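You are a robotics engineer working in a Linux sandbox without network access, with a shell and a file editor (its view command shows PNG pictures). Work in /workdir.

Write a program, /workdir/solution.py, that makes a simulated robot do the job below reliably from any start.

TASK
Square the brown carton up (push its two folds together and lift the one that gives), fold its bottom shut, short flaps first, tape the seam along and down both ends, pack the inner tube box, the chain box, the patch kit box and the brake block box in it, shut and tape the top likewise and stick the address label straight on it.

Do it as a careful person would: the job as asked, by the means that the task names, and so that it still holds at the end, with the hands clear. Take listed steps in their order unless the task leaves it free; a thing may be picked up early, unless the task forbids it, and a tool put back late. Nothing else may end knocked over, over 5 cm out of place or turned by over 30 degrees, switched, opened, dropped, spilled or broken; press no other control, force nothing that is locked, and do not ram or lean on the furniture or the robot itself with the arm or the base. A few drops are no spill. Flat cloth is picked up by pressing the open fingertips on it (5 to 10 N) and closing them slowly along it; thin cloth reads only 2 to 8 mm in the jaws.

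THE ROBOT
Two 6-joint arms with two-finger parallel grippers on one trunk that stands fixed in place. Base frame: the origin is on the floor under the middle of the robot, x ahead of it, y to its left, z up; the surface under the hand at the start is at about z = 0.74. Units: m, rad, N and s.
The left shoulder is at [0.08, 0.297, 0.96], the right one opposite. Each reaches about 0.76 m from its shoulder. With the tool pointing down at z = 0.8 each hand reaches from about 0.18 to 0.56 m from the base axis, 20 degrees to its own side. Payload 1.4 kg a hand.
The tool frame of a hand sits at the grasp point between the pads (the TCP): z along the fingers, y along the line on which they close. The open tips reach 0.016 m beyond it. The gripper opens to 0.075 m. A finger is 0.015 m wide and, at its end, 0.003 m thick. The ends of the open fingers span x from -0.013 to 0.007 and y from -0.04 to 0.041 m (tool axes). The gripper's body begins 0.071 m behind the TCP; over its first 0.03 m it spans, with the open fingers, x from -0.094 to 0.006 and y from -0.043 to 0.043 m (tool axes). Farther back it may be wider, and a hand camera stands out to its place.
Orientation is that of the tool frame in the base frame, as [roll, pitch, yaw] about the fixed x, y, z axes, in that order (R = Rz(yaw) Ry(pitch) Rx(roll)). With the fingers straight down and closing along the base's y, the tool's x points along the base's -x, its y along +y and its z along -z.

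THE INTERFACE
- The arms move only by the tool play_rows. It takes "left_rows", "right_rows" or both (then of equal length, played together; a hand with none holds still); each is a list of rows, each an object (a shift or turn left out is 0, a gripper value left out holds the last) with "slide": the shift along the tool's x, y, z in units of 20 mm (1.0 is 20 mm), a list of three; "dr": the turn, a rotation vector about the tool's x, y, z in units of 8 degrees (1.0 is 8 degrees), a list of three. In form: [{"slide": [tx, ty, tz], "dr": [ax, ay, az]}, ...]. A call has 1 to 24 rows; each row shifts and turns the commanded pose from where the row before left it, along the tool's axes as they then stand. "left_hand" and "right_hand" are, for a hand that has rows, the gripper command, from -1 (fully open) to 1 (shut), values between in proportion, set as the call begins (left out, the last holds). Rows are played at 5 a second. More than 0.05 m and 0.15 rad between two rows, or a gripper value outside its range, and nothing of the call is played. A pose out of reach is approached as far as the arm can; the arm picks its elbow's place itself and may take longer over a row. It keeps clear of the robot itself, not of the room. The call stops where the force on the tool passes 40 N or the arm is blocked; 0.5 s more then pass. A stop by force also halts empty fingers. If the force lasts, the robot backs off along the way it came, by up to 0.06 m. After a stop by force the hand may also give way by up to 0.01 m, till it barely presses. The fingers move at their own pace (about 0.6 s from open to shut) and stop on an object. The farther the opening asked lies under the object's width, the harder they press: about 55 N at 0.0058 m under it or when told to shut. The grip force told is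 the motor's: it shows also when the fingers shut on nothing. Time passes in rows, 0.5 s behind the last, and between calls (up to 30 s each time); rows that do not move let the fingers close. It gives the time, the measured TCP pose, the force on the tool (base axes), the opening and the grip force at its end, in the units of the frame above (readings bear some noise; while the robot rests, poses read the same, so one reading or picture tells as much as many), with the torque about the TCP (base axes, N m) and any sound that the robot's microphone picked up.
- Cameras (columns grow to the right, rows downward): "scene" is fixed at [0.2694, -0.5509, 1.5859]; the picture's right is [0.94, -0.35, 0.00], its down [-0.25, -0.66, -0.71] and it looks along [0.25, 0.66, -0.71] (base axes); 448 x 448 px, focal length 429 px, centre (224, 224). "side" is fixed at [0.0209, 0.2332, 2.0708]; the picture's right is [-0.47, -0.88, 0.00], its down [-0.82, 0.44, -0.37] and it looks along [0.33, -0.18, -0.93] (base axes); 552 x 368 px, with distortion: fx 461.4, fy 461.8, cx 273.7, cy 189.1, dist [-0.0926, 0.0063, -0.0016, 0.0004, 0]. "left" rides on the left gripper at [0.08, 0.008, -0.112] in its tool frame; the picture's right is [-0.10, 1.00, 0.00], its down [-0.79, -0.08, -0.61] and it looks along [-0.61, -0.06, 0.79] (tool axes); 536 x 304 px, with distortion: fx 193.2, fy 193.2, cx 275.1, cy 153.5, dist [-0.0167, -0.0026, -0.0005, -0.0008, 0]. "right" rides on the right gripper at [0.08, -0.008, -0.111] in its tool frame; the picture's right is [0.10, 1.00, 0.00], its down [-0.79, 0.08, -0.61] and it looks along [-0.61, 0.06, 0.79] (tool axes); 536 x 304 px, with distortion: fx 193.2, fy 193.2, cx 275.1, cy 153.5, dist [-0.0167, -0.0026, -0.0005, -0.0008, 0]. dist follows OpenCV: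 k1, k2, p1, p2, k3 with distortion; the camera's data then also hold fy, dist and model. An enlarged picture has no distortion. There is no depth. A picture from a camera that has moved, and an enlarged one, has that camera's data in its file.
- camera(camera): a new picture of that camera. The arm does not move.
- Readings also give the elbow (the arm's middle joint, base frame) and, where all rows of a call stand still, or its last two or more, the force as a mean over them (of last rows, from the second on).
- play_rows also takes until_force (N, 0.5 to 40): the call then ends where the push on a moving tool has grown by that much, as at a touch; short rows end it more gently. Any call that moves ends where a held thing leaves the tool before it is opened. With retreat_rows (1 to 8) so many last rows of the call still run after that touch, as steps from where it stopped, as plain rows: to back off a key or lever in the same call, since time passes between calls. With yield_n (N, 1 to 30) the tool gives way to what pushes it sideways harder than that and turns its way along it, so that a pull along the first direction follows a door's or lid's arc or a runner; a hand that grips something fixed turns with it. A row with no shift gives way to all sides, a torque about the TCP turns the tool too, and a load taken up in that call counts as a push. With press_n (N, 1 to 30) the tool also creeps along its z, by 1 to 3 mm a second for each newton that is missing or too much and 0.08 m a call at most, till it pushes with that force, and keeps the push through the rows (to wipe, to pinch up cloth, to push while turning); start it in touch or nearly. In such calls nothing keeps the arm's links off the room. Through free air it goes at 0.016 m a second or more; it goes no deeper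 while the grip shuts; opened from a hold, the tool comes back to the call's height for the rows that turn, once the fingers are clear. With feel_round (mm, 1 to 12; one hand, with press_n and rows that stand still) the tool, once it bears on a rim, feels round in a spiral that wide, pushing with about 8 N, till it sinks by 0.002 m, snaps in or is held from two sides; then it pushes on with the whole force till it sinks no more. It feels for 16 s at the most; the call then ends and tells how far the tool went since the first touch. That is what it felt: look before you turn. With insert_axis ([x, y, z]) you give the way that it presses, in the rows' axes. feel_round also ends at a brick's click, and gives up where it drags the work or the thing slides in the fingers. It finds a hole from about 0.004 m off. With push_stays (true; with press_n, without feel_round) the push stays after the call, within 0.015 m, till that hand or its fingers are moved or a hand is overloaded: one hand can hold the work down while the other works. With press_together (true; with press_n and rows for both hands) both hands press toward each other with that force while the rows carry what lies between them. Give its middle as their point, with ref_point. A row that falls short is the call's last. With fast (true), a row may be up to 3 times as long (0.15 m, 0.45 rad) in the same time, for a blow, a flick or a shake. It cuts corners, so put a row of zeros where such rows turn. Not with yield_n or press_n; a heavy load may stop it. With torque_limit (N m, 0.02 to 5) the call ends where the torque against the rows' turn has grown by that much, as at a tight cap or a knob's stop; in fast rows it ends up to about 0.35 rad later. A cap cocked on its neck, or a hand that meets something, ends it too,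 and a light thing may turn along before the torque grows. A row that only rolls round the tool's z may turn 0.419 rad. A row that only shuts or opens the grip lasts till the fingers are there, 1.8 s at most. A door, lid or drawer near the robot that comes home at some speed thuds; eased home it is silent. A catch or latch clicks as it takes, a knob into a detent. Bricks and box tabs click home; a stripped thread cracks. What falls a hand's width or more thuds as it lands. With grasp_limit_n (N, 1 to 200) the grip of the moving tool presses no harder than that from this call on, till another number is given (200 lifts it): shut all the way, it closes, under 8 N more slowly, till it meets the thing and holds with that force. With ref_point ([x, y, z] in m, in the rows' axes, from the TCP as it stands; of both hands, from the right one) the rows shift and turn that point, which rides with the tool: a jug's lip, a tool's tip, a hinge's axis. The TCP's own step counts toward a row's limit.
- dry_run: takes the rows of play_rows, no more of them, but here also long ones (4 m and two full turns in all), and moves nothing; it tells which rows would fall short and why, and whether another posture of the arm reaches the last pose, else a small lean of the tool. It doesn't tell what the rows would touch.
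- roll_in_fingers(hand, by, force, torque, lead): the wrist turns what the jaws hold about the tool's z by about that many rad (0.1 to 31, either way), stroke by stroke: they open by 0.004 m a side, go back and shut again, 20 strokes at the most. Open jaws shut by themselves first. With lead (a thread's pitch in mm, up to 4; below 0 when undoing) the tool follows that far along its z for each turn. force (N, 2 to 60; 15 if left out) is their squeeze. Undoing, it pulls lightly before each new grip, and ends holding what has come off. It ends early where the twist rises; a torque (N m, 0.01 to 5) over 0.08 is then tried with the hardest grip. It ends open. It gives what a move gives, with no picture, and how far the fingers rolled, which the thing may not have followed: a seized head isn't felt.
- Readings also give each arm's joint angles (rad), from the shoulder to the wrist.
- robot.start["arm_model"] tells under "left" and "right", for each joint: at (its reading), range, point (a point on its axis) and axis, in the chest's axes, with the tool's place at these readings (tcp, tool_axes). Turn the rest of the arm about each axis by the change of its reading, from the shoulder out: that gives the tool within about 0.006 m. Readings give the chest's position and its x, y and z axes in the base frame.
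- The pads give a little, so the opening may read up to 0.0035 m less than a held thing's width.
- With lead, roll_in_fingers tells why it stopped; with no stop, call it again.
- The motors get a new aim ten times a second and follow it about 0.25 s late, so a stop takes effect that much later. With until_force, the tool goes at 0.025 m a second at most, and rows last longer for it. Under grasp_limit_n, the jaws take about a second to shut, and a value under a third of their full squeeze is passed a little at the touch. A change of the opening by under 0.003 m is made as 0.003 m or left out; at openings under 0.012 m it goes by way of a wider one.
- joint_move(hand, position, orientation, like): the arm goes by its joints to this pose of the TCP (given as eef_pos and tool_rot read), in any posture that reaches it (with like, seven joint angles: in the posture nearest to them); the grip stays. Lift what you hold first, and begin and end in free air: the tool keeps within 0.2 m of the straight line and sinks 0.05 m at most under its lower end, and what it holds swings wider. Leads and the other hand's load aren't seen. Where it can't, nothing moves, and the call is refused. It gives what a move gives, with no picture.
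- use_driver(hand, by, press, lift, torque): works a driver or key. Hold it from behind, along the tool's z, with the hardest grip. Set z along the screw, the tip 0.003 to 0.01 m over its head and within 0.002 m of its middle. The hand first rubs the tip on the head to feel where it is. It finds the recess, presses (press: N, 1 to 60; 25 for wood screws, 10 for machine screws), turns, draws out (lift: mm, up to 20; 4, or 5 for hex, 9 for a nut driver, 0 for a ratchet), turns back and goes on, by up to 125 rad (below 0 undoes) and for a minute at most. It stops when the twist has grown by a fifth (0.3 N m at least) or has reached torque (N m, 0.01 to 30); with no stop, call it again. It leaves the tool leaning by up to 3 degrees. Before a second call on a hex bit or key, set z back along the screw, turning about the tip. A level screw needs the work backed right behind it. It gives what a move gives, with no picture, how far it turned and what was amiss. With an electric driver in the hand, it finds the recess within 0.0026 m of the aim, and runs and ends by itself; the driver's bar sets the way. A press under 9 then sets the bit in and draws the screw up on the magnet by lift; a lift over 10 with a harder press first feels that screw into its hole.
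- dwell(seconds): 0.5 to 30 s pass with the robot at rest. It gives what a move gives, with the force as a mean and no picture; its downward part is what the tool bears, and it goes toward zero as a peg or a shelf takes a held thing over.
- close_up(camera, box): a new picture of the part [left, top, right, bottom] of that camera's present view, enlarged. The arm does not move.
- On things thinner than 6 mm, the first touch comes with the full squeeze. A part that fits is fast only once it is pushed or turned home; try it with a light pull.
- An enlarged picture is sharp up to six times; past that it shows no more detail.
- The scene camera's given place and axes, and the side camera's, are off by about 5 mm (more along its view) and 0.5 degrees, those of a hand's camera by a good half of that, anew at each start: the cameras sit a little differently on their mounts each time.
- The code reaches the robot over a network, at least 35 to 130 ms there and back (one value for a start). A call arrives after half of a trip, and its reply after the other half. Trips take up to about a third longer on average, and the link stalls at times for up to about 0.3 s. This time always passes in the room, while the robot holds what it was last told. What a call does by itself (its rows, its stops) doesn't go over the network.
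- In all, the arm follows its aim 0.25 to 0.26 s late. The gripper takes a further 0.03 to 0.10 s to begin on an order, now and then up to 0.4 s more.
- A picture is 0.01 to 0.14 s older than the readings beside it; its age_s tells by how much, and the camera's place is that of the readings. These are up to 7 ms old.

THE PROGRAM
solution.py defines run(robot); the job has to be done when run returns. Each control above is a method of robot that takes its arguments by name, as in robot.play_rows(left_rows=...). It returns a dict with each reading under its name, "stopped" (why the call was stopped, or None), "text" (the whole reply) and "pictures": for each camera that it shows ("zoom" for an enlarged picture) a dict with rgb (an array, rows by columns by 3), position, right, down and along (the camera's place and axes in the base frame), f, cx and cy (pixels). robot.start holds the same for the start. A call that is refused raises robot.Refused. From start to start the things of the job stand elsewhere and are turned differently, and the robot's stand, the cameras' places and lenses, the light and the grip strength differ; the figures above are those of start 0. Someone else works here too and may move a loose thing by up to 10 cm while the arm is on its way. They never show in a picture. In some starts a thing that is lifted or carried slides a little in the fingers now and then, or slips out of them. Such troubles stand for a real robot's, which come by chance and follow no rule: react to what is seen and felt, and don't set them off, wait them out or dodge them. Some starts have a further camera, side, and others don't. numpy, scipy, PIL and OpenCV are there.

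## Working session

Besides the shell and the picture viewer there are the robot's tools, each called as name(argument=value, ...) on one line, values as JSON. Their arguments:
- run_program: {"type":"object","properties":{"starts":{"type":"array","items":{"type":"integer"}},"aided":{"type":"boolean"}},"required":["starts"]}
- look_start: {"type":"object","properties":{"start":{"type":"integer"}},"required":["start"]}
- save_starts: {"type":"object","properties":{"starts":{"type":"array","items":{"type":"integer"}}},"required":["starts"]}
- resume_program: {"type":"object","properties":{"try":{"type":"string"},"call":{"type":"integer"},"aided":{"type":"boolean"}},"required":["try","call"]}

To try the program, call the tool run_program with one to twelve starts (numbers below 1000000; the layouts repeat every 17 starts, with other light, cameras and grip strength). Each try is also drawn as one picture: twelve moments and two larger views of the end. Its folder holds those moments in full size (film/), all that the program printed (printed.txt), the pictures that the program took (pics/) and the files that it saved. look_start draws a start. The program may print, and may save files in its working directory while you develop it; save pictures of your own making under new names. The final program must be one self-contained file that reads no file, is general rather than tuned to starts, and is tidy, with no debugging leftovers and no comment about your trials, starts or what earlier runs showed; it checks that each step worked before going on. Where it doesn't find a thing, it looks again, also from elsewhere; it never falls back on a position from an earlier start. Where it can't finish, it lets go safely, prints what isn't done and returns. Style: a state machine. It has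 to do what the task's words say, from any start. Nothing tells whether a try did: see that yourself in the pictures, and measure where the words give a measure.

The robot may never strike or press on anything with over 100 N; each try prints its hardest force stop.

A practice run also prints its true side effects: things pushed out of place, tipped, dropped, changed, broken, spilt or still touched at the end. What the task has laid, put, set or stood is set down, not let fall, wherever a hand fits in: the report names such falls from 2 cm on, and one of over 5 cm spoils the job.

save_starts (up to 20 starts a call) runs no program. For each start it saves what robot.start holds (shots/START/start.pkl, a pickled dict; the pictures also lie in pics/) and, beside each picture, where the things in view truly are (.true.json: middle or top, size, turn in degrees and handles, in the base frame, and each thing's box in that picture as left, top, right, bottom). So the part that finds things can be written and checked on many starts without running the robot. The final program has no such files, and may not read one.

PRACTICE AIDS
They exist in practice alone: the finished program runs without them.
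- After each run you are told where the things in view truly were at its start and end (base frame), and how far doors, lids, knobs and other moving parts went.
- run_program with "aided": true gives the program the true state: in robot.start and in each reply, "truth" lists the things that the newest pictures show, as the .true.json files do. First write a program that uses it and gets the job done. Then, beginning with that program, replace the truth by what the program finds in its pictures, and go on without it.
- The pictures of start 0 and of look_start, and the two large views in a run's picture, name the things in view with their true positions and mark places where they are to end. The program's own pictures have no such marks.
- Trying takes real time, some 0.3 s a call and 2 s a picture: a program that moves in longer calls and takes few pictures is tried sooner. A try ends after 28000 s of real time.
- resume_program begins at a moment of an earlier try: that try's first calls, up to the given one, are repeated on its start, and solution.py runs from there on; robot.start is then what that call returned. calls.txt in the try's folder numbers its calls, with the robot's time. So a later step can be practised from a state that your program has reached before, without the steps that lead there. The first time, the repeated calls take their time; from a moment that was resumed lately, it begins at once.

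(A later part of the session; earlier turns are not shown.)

```bash
cd /workdir; ls; wc -l src/*.py
```

```text
__pycache__
exp
pics
runs
shots
solution.py
src
src_094
start0
tools
view
    84 src/00_head.py
   169 src/10_arm.py
   217 src/20_things.py
   173 src/30_plan.py
   461 src/35_holds.py
   167 src/40_motion.py
   206 src/50_vision.py
   306 src/55_eyes.py
   714 src/60_steps.py
  2497 total
```

```bash
cd /workdir; cat src/00_head.py src/10_arm.py src/20_things.py
```

```text
"""Squares up, folds, tapes, packs and labels a carton with two soft-jointed arms.

The file has five layers: arm geometry, models of the things on the table, posture
planning and motion, vision, and the state machine that does the job.
"""
from collections import Counter, namedtuple
from contextlib import suppress
from copy import copy
from functools import lru_cache
from itertools import cycle

import cv2
import numpy as np
from scipy.ndimage import maximum_filter1d
from scipy.spatial.transform import Rotation

DEG = np.pi / 180
TABLE = 0.74
AHEAD, LEFT, UP = np.eye(3)
ZERO = np.zeros(3)
DOWN = np.diag([-1.0, 1.0, -1.0])


class Trouble(Exception):
    """A step did not work out; the state machine decides what to do next."""


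class Slip(Trouble):
    """A held thing has slid in the fingers, or out of them."""


def vec(*parts):
    return np.array(parts, float)


def norm(v):
    return np.linalg.norm(v, axis=-1)


def unit(v):
    return v / norm(v)[..., None]


def dot(a, b):
    return np.sum(a * b, axis=-1)


def rotation(vector):
    vector = np.asarray(vector, float)
    return Rotation.from_rotvec(vector.reshape(-1, 3)).as_matrix().reshape(vector.shape + (3,))


def rotation_vector(matrix):
    return Rotation.from_matrix(matrix).as_rotvec()


def turn(axis, degrees):
    return rotation(np.asarray(degrees, float)[..., None] * DEG * axis)


def heading(degrees):
    return turn(UP, degrees) @ AHEAD


def bearing(v):
    return np.arctan2(v[1], v[0]) / DEG


def wrap(degrees, period=360):
    return (degrees + period / 2) % period - period / 2


def axes_from(z, x):
    """The right-handed frame with this z axis and an x axis as near to x as can be."""
    z = unit(z)
    x = unit(x - z * dot(z, x)[..., None])
    return np.stack(np.broadcast_arrays(x, np.cross(z, x), z), -1)


def grid(*ranges):
    """Every combination of the ranges, as one flat array for each."""
    return [part.ravel() for part in np.meshgrid(*ranges, indexing='ij')]


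# ---------------------------------------------------------------- arm geometry

LOWER = vec(-2.58, -1.536, 0.035, -1.536, -1.536, -2.059)
UPPER = vec(2.58, 2.059, 3.054, 1.536, 1.536, 2.059)
UPPER_ARM, FOREARM, ELBOW_SET, WRIST_LINK = 0.264, 0.2523, 0.2402, 0.0741
WRIST_TO_TCP = vec(0.044, 0, 0.1662)
STIFFNESS = vec(250, 200, 200, 10, 11, 10)           # of the servos, N m / rad
FRICTION = vec(1.2, 2.0, 2.0, 0.3, 0.2, 0.2)         # N m
SAG = vec(0, 0.0004, 0.0014, 0.006, 0.006, 0)        # give that the motors cannot read, rad / N m
LEAD = vec(0.1, 0.25, 0.2, 0.9, 0.7, 0.7) * DEG      # command ahead of a moving joint, for friction
LEVERS = vec(0.4, 0.4, 0.4, 0.2, 0.2, 0.1)           # about how far each joint moves the hand, m / rad
OPEN = 0.075
TIP = vec(0, 0, 0.016)
TIP_CORNERS = np.array([[x, y, 0.016] for x in (0.006, -0.010) for y in (-0.003, 0.003)])

# Spheres (x, y, z, radius) that fill the hand, in tool axes; a finger's y counts from its pad.
FINGER_SPHERES = np.array([
    [0.002, 0.004, -0.004, 0.005], [-0.022, 0.003, -0.004, 0.005],
    [-0.002, 0.009, -0.024, 0.010], [-0.025, 0.008, -0.024, 0.009], [-0.043, 0.004, -0.024, 0.006],
    [-0.006, 0.013, -0.044, 0.014], [-0.035, 0.013, -0.044, 0.014], [-0.063, 0.005, -0.044, 0.007],
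    [-0.010, 0.018, -0.060, 0.018], [-0.040, 0.018, -0.060, 0.018], [-0.080, 0.008, -0.062, 0.012]])
HAND_SPHERES = np.array(
    [[x, y, -0.086, 0.019] for x in (-0.078, -0.044, -0.01) for y in (-0.026, 0.026)]
    + [[x, 0, -0.116, 0.009] for x in np.linspace(-0.002, 0.064, 7)]
    + [[-0.044, 0, -0.12, 0.033], [-0.044, 0, -0.16, 0.033], [0.086, 0, -0.12, 0.019]])
LINK_RADII = vec(0.032, 0.036, 0.05, 0.038, 0.044, 0.044, 0.044, 0.044, 0.046, 0.035, 0.035)

Chain = namedtuple('Chain', 'position axes joint_axes joint_points')
Aim = namedtuple('Aim', 'point axes at force', defaults=(ZERO, ZERO))
Aim.__doc__ = 'The tool point `at` is to lie at `point`, and push there with `force`.'


class Arm:
    """One arm: its kinematics, how its readings are off, and what it was last told."""

    def __init__(self, name):
        self.name = name
        self.side = 1 if name == 'left' else -1
        self.base = vec(0.06, 0.3 * self.side, 0.96)
        self.offset = np.zeros(6)       # true joint angles less their readings
        self.shift = np.zeros(3)        # true place of the arm less its nominal one
        self.opening = OPEN
        self.cargo = np.zeros((0, 4))   # spheres of what the hand carries, in tool axes
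        self.weight = (0.0, ZERO)       # its weight and centre
        self.read = self.sent = self.wanted = self.aim = None
        self.lead = np.zeros(6)
        self.trim = np.zeros(6)

    def chain(self, q):
        """Forward kinematics of the nominal arm, for any stack of joint vectors."""
        q = np.moveaxis(q, -1, 0)[..., None]
        out = np.cos(q[0]) * AHEAD + np.sin(q[0]) * LEFT
        across = np.cross(UP, out)

        def ray(angle):
            return out * np.sin(angle) + UP * np.cos(angle)

        shoulder = self.base + 0.02 * out
        elbow = shoulder + UPPER_ARM * ray(q[1])
        cuff = elbow + FOREARM * ray(q[1] + q[2] - ELBOW_SET)
        link = ray(q[1] + q[2] + q[3])
        wrist = cuff + WRIST_LINK * link
        under = np.cross(across, link)
        z = link * np.cos(q[4]) + across * np.sin(q[4])
        x = under * np.cos(q[5]) + np.cross(z, under) * np.sin(q[5])
        axes = np.stack([x, np.cross(z, x), z], -1)
        return Chain(wrist + axes @ WRIST_TO_TCP, axes,
                     np.stack([UP + 0 * out, across, across, across, -under, z], -2),
                     np.stack([self.base + 0 * out, shoulder, elbow, cuff, wrist, wrist], -2))

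    def joints(self, position, axes):
        """Inverse kinematics of the nominal arm; out of reach, the elbow comes out straight."""
        reach = position - axes @ WRIST_TO_TCP - self.base
        out = unit(reach * vec(1, 1, 0))
        across = np.cross(UP, out)
        x, z = axes[..., 0], axes[..., 2]
        pitch = (np.arctan2(dot(z, out), z[..., 2]) + 0.5) % (2 * np.pi) - 0.5
        link = out * np.sin(pitch)[..., None] + UP * np.cos(pitch)[..., None]
        under = np.cross(across, link)
        cuff = reach - WRIST_LINK * link
        far, high = dot(cuff, out) - 0.02, cuff[..., 2]
        bend = np.arccos(np.clip(
            (far ** 2 + high ** 2 - UPPER_ARM ** 2 - FOREARM ** 2) / (2 * UPPER_ARM * FOREARM), -1, 1))
        shoulder = np.arctan2(far, high) - np.arctan2(FOREARM * np.sin(bend), UPPER_ARM + FOREARM * np.cos(bend))
        return np.stack([np.arctan2(out[..., 1], out[..., 0]), shoulder, bend + ELBOW_SET,
                         pitch - shoulder - bend - ELBOW_SET, np.arcsin(np.clip(dot(z, across), -1, 1)),
                         np.arctan2(dot(np.cross(under, x), z), dot(under, x))], -1)

    def weight_torque(self, q):
        """The torque of the arm's own weight on each joint."""
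        chain = self.chain(q)
        _, shoulder, elbow, cuff, wrist, _ = np.moveaxis(chain.joint_points, -2, 0)
        z = chain.axes[..., 2]
        centres = np.stack([shoulder, (shoulder + elbow) / 2, (elbow + cuff) / 2,
                            wrist + 0.05 * chain.joint_axes[..., 4, :], wrist + 0.03 * z, wrist + 0.09 * z], -2)
        beyond = np.triu(np.ones((6, 6))) * vec(0, 1.47, 0.98, 0.47, 0.35, 0.6) * 9.81
        moment = beyond @ centres - beyond.sum(1)[:, None] * chain.joint_points
        return dot(chain.joint_axes, np.cross(UP, moment))

    def true_joints(self, reading):
        return reading + self.offset + SAG * self.weight_torque(reading)

    def reading_for(self, q):
        return q - self.offset - SAG * self.weight_torque(q)

    def solve(self, aim):
        return self.joints(aim.point - dot(aim.axes, aim.at[..., None, :]) - self.shift, aim.axes)

    def aim_of(self, q, at=ZERO):
        chain = self.chain(q)
        return Aim(chain.position + self.shift + chain.axes @ at, chain.axes, at)

    def raised(self):
        """The aim at which the hand is up and out of the way."""
        return self.aim_of(vec(0, -25, 80, 80, 0, 0) * DEG)

    def measured(self, at=ZERO):
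        """Where a tool point truly is now."""
        return self.aim_of(self.true_joints(self.read), at)

    def levers(self, q, at):
        """Rows: how a tool point moves with each joint; also the torque of a push there."""
        chain = self.chain(q)
        point = chain.position + dot(chain.axes, at[..., None, :])
        return np.cross(chain.joint_axes, point[..., None, :] - chain.joint_points)

    def load_torque(self, q):
        return self.levers(q, self.weight[1]) @ (self.weight[0] * UP)

    def command_for(self, aim):
        """The joint command under which the servos hold this aim, its push and the load."""
        q = self.solve(aim)
        torque = dot(self.levers(q, aim.at), aim.force[..., None, :]) + self.load_torque(q)
        return self.reading_for(q) + torque * (1 / STIFFNESS + SAG)

    def push(self, at=TIP):
        """The force with which a tool point pushes, from how far the joints trail their command."""
        q = self.true_joints(self.read)
        torque = STIFFNESS * (self.sent - self.read) - self.load_torque(q)
        return np.linalg.lstsq(self.levers(q, at) / FRICTION[:, None], torque / FRICTION, rcond=None)[0]

    def load(self, hold, spheres, weight, balance):
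        """Note a thing in the hand; the hold, its spheres and its point of balance are in the thing's frame."""
        self.cargo = np.c_[(spheres[:, :3] - hold.point) @ hold.axes + hold.at, spheres[:, 3]]
        self.weight = (weight, (balance - hold.point) @ hold.axes + hold.at)

    def unload(self):
        self.cargo, self.weight = np.zeros((0, 4)), (0.0, ZERO)

    def spheres(self, q, opening=None):
        """Centres and radii of spheres that fill the arm, the hand and its cargo."""
        gap = vec(0, (self.opening if opening is None else opening) / 2, 0, 0)
        hand = np.vstack([FINGER_SPHERES + gap, (FINGER_SPHERES + gap) * vec(1, -1, 1, 1), HAND_SPHERES, self.cargo])
        chain = self.chain(q)
        _, shoulder, elbow, cuff, wrist, _ = np.moveaxis(chain.joint_points, -2, 0)
        motor = chain.joint_axes[..., 4, :]
        knuckle = elbow + 0.09 * np.cross(unit(cuff - elbow), chain.joint_axes[..., 1, :])
        links = [wrist + 0.03 * motor, wrist + 0.067 * motor, (wrist + cuff) / 2 + 0.037 * motor]
        links += [cuff + (knuckle - cuff) * part for part in (0, 0.2, 0.4, 0.6, 0.8)]
        links += [elbow + (shoulder - elbow) * part for part in (0, 0.3, 0.6)]
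        centres = chain.position[..., None, :] + hand[:, :3] @ np.swapaxes(chain.axes, -1, -2)
        return np.concatenate([centres, np.stack(links, -2)], -2) + self.shift, np.r_[hand[:, 3], LINK_RADII]


def joint_slack(command):
    """How far a joint command stays from the nearest stop or from a straight elbow."""
    return np.minimum(np.minimum(command - LOWER, UPPER - command).min(-1), command[..., 2] - ELBOW_SET - 0.2)


# ---------------------------------------------------------------- the things on the table

Block = namedtuple('Block', 'centre axes half margin', defaults=(0.0,))

BOARD = 0.0035                  # thickness of the card
LENGTH, WIDTH = 0.22, 0.16      # of the carton, inside
FLAP = 0.0795
SHORT_SIDES, LONG_SIDES = (0, 2), (1, 3)
TOP, BOTTOM = 1, -1


class Carton:
    """Four walls hinged into a tube, with a flap at both ends of each.

    Its x axis runs along the long walls and its z axis from bottom to top. The sides are
    numbered round z from the short wall at +x. The corner angle is 0 when flat, 90 when square.
    """

    def __init__(self, centre, axes, corner, flaps=None):
        self.centre, self.axes, self.corner = centre, axes, corner
        self.flaps = dict(flaps or {(side, end): 0.0 for side in range(4) for end in (TOP, BOTTOM)})

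    def changed(self, centre=None, axes=None, corner=None, flaps=()):
        return Carton(self.centre if centre is None else centre, self.axes if axes is None else axes,
                      self.corner if corner is None else corner, {**self.flaps, **dict(flaps)})

    def wall(self, side):
        """A wall as a block whose x axis points outward and whose z axis points to the top."""
        slant = heading(180 - self.corner)
        if side in SHORT_SIDES:
            middle, out, half = LENGTH / 2 * AHEAD, np.cross(slant, UP), vec(BOARD / 2, WIDTH / 2, 0.047)
        else:
            middle, out, half = WIDTH / 2 * slant, LEFT, vec(BOARD / 2, LENGTH / 2, 0.0507)
        sign = 1 if side < 2 else -1
        return Block(self.centre + sign * self.axes @ (middle + BOARD / 2 * out),
                     self.axes @ axes_from(UP, sign * out), half)

    def hinge(self, side, end):
        wall = self.wall(side)
        return wall.centre + end * wall.half[2] * wall.axes[:, 2]

    def flap(self, side, end, angle=None):
        """A flap as a block whose x axis points out of its outer face and whose z axis to its free edge."""
        wall = self.wall(side)
        axes = axes_from(end * wall.axes[:, 2], wall.axes[:, 0])
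        axes = axes @ turn(LEFT, -(self.flaps[side, end] if angle is None else angle))
        return Block(self.hinge(side, end) + FLAP / 2 * axes[:, 2], axes,
                     vec(BOARD / 2, wall.half[1] - 0.002, FLAP / 2))

    def blocks(self):
        return [self.wall(side) for side in range(4)] + [self.flap(*key) for key in self.flaps]

    def corners(self):
        return np.vstack([corners_of(block) for block in self.blocks()])

    def resting(self, gap=0.0):
        """The same carton with its lowest point this far over the table."""
        return self.changed(self.centre + (TABLE + gap - self.corners()[:, 2].min()) * UP)

    def at(self, place, course):
        """The same carton slid to a place on the table and turned so that it runs along this bearing."""
        return self.changed(vec(*place[:2], self.centre[2]), turn(UP, course - self.course()) @ self.axes)

    def tipped(self, angle):
        return self.changed(axes=turn(self.along(), angle) @ self.axes).resting()

    def toward(self, goal, part):
        return self.at(self.centre + (goal.centre - self.centre) * part,
                       self.course() + wrap(goal.course() - self.course()) * part)

    def bent(self, sides, angle):
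        """The same carton with these of its upper flaps at another angle."""
        return self.changed(flaps={(side, self.upper_end()): angle for side in sides})

    def squared(self):
        """The standing carton once its short flaps have pushed it square; both pairs of walls give alike."""
        return self.changed(axes=self.axes @ turn(UP, (90 - self.corner) / 2), corner=90) if self.upper_end() else self

    def course(self):
        return bearing(self.along()) % 360

    def left_side(self):
        """The short side that is nearer to the left arm."""
        return 0 if self.axes[:, 0] @ heading(110) > 0 else 2

    def side_of(self, arm):
        """The short side that is nearer to an arm."""
        return self.left_side() if arm.side > 0 else 2 - self.left_side()

    def along(self):
        """The direction of the long walls, toward the left arm."""
        return unit(self.axes[:, 0] * vec(1, 1, 0)) * (1 - self.left_side())

    def upper_end(self):
        """TOP or BOTTOM, or 0 while the carton lies on a wall."""
        return int(round(self.axes[2, 2]))

    def is_shut(self):
        return min(self.flaps[side, self.upper_end()] for side in LONG_SIDES) > 80

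    def lid(self):
        """The outer face of the upper end once that is shut, with x along the seam."""
        return Block(self.centre + (0.0507 + BOARD / 2) * UP, axes_from(UP, self.along()),
                     vec(LENGTH / 2 + BOARD, WIDTH / 2 + BOARD, 0))

    def floor(self):
        """The inside of the shut bottom of the upright carton, with x along the seam."""
        return Block(vec(*self.centre[:2], TABLE + 2 * BOARD), self.lid().axes, vec(LENGTH / 2, WIDTH / 2, 0))

    def holds(self, box):
        floor = self.floor()
        return self.upper_end() == TOP and np.all(np.abs((box.centre - floor.centre) @ floor.axes)[:2] < floor.half[:2])


def corners_of(block):
    return block.centre + (np.stack(grid(*[(-1, 1)] * 3), -1) * block.half) @ block.axes.T


def moved(thing, old, new):
    """A block that has gone along with something as that went from its old pose to its new one."""
    change = new.axes @ old.axes.T
    return thing._replace(centre=new.centre + change @ (thing.centre - old.centre), axes=change @ thing.axes)


def apart(a, b):
    """About how far the edges of a thing lie apart in two of its poses."""
    return norm(a.centre - b.centre) + 0.1 * norm(rotation_vector(a.axes.T @ b.axes))


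# The tape gun's frame: x from the handle toward the roller, z along the roller.
GUN_HALF = vec(0.1535, 0.0625, 0.029)
GUN_WEIGHT = 2.2
ROLL, ROLL_RADIUS = vec(0.037, 0.01, 0), 0.053
ROLLER, ROLLER_RADIUS = vec(0.1415, -0.0495, 0), 0.012
HANDLE, HANDLE_HALF = vec(-0.088, -0.017, 0), vec(0.064, 0.011, 0.014)
GUN_SPHERES = np.array([[*(ROLL + 0.028 * heading(angle)), 0.027] for angle in range(0, 360, 60)]
                       + [[-0.135, -0.017, 0, 0.02], [-0.1, -0.017, 0, 0.02], [0.11, -0.03, 0, 0.024]])

# The boxes, as they are to lie in the frame of the carton's floor: two stacks of two.
SLOTS = {'inner tube box': Block(vec(-0.048, 0, 0.021), np.eye(3), vec(0.055, 0.026, 0.021)),
         'chain box': Block(vec(0.059, 0, 0.015), np.eye(3), vec(0.044, 0.027, 0.015)),
         'patch kit box': Block(vec(-0.06, 0, 0.054), np.eye(3), vec(0.034, 0.02, 0.012)),
         'brake block box': Block(vec(0.059, 0, 0.045), np.eye(3), vec(0.03, 0.021, 0.015))}
BOX_WEIGHTS = dict(zip(SLOTS, (1.3, 2.5, 0.3, 0.5)))

# The label's frame: x along its long side, from the end that stands out of the feeder.
LABEL_HALF, LABEL_HEIGHT = vec(0.057, 0.038, 0.0002), TABLE + 0.075
LABEL_SPHERES = np.array([[x, y, z, 0.022] for x, z in ((-0.02, 0), (0.015, -0.04)) for y in (-0.02, 0.02)])
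FEEDER_HALF, SIGN_HALF = vec(0.059, 0.06, 0.036), vec(0.002, 0.21, 0.16)

LEVEL = np.eye(3)
ORIGIN = Block(ZERO, LEVEL, ZERO)
TABLE_SIZE = vec(0.65, 1.2)
TABLE_TOP = Block(vec(0.7, 0, TABLE - 0.1), LEVEL, vec(0.7, 1, 0.1), 0.003)
TRUNK = [Block(vec(0.02, 0, 0.825), LEVEL, vec(0.137, 0.45, 0.027), 0.015),
         Block(vec(0.02, 0, 0.875), LEVEL, vec(0.1, 0.37, 0.03), 0.015),
         Block(vec(-0.05, 0, 1.2), LEVEL, vec(0.027, 0.027, 0.5), 0.02)]
# Where things may stand before anything has been looked at: on the table, at its back and at its ends.
UNSEEN = TRUNK + [TABLE_TOP._replace(margin=0.1), Block(vec(0.8, 0, TABLE), LEVEL, vec(0.22, 1, 0.23)),
                  Block(vec(0.7, 0.49, 1), LEVEL, vec(0.5, 0.1, 1)), Block(vec(0.7, -0.65, 1), LEVEL, vec(0.5, 0.1, 1))]


def gun_blocks(gun):
    parts = [Block(ROLL, turn(UP, angle), vec(0.05, 0.029, 0.029), 0.003) for angle in (0, 60, 120)]
    parts += [Block(vec(0.11, -0.028, 0), turn(UP, -30), vec(0.052, 0.018, 0.029), 0.003),
              Block(HANDLE, LEVEL, HANDLE_HALF, 0.002)]
    return [moved(part, ORIGIN, gun) for part in parts]


def load_of(name, thing):
    """Spheres that fill a carried thing, its weight, and its point of balance."""
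    if name == 'gun':
        return GUN_SPHERES, GUN_WEIGHT, ROLL
    if name == 'label':
        return LABEL_SPHERES, 0, ZERO
    return np.c_[corners_of(ORIGIN._replace(half=thing.half - 0.008)), np.full(8, 0.012)], BOX_WEIGHTS[name], ZERO


def blocks_of(name, thing):
    if name == 'carton':
        return thing.blocks()
    return gun_blocks(thing) if name == 'gun' else [thing._replace(margin=0.01 if name == 'sign' else 0.004)]


class World:
    """Where the things on the table were last seen, by name; what is held, packed or stuck on is left out."""

    def __init__(self):
        self.things = {}
        self.walls = []
        self.table_edge = None

    @property
    def carton(self):
        return self.things['carton']

    def all_but(self, *names):
        """The obstacles on and round the table, without these things."""
        return TRUNK + self.walls + [block for name, thing in self.things.items() if name not in names
                                     for block in blocks_of(name, thing)]

    def clutter(self):
        return self.all_but('carton')

    def around(self):
        return [TABLE_TOP] + self.clutter()

    def everything(self):
        return [TABLE_TOP] + self.all_but()

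    def has_room_for(self, carton, gap=0.012):
        """Whether the carton would stand firmly on the table and clear of everything else."""
        lattice = np.stack(grid((0,), np.linspace(-1, 1, 9), np.linspace(-1, 1, 4)), -1)
        points = np.vstack([block.centre + (lattice * block.half) @ block.axes.T for block in carton.blocks()])
        return carton.centre[0] > self.table_edge + 0.075 and clearance(points, 0, self.clutter()) > gap
```

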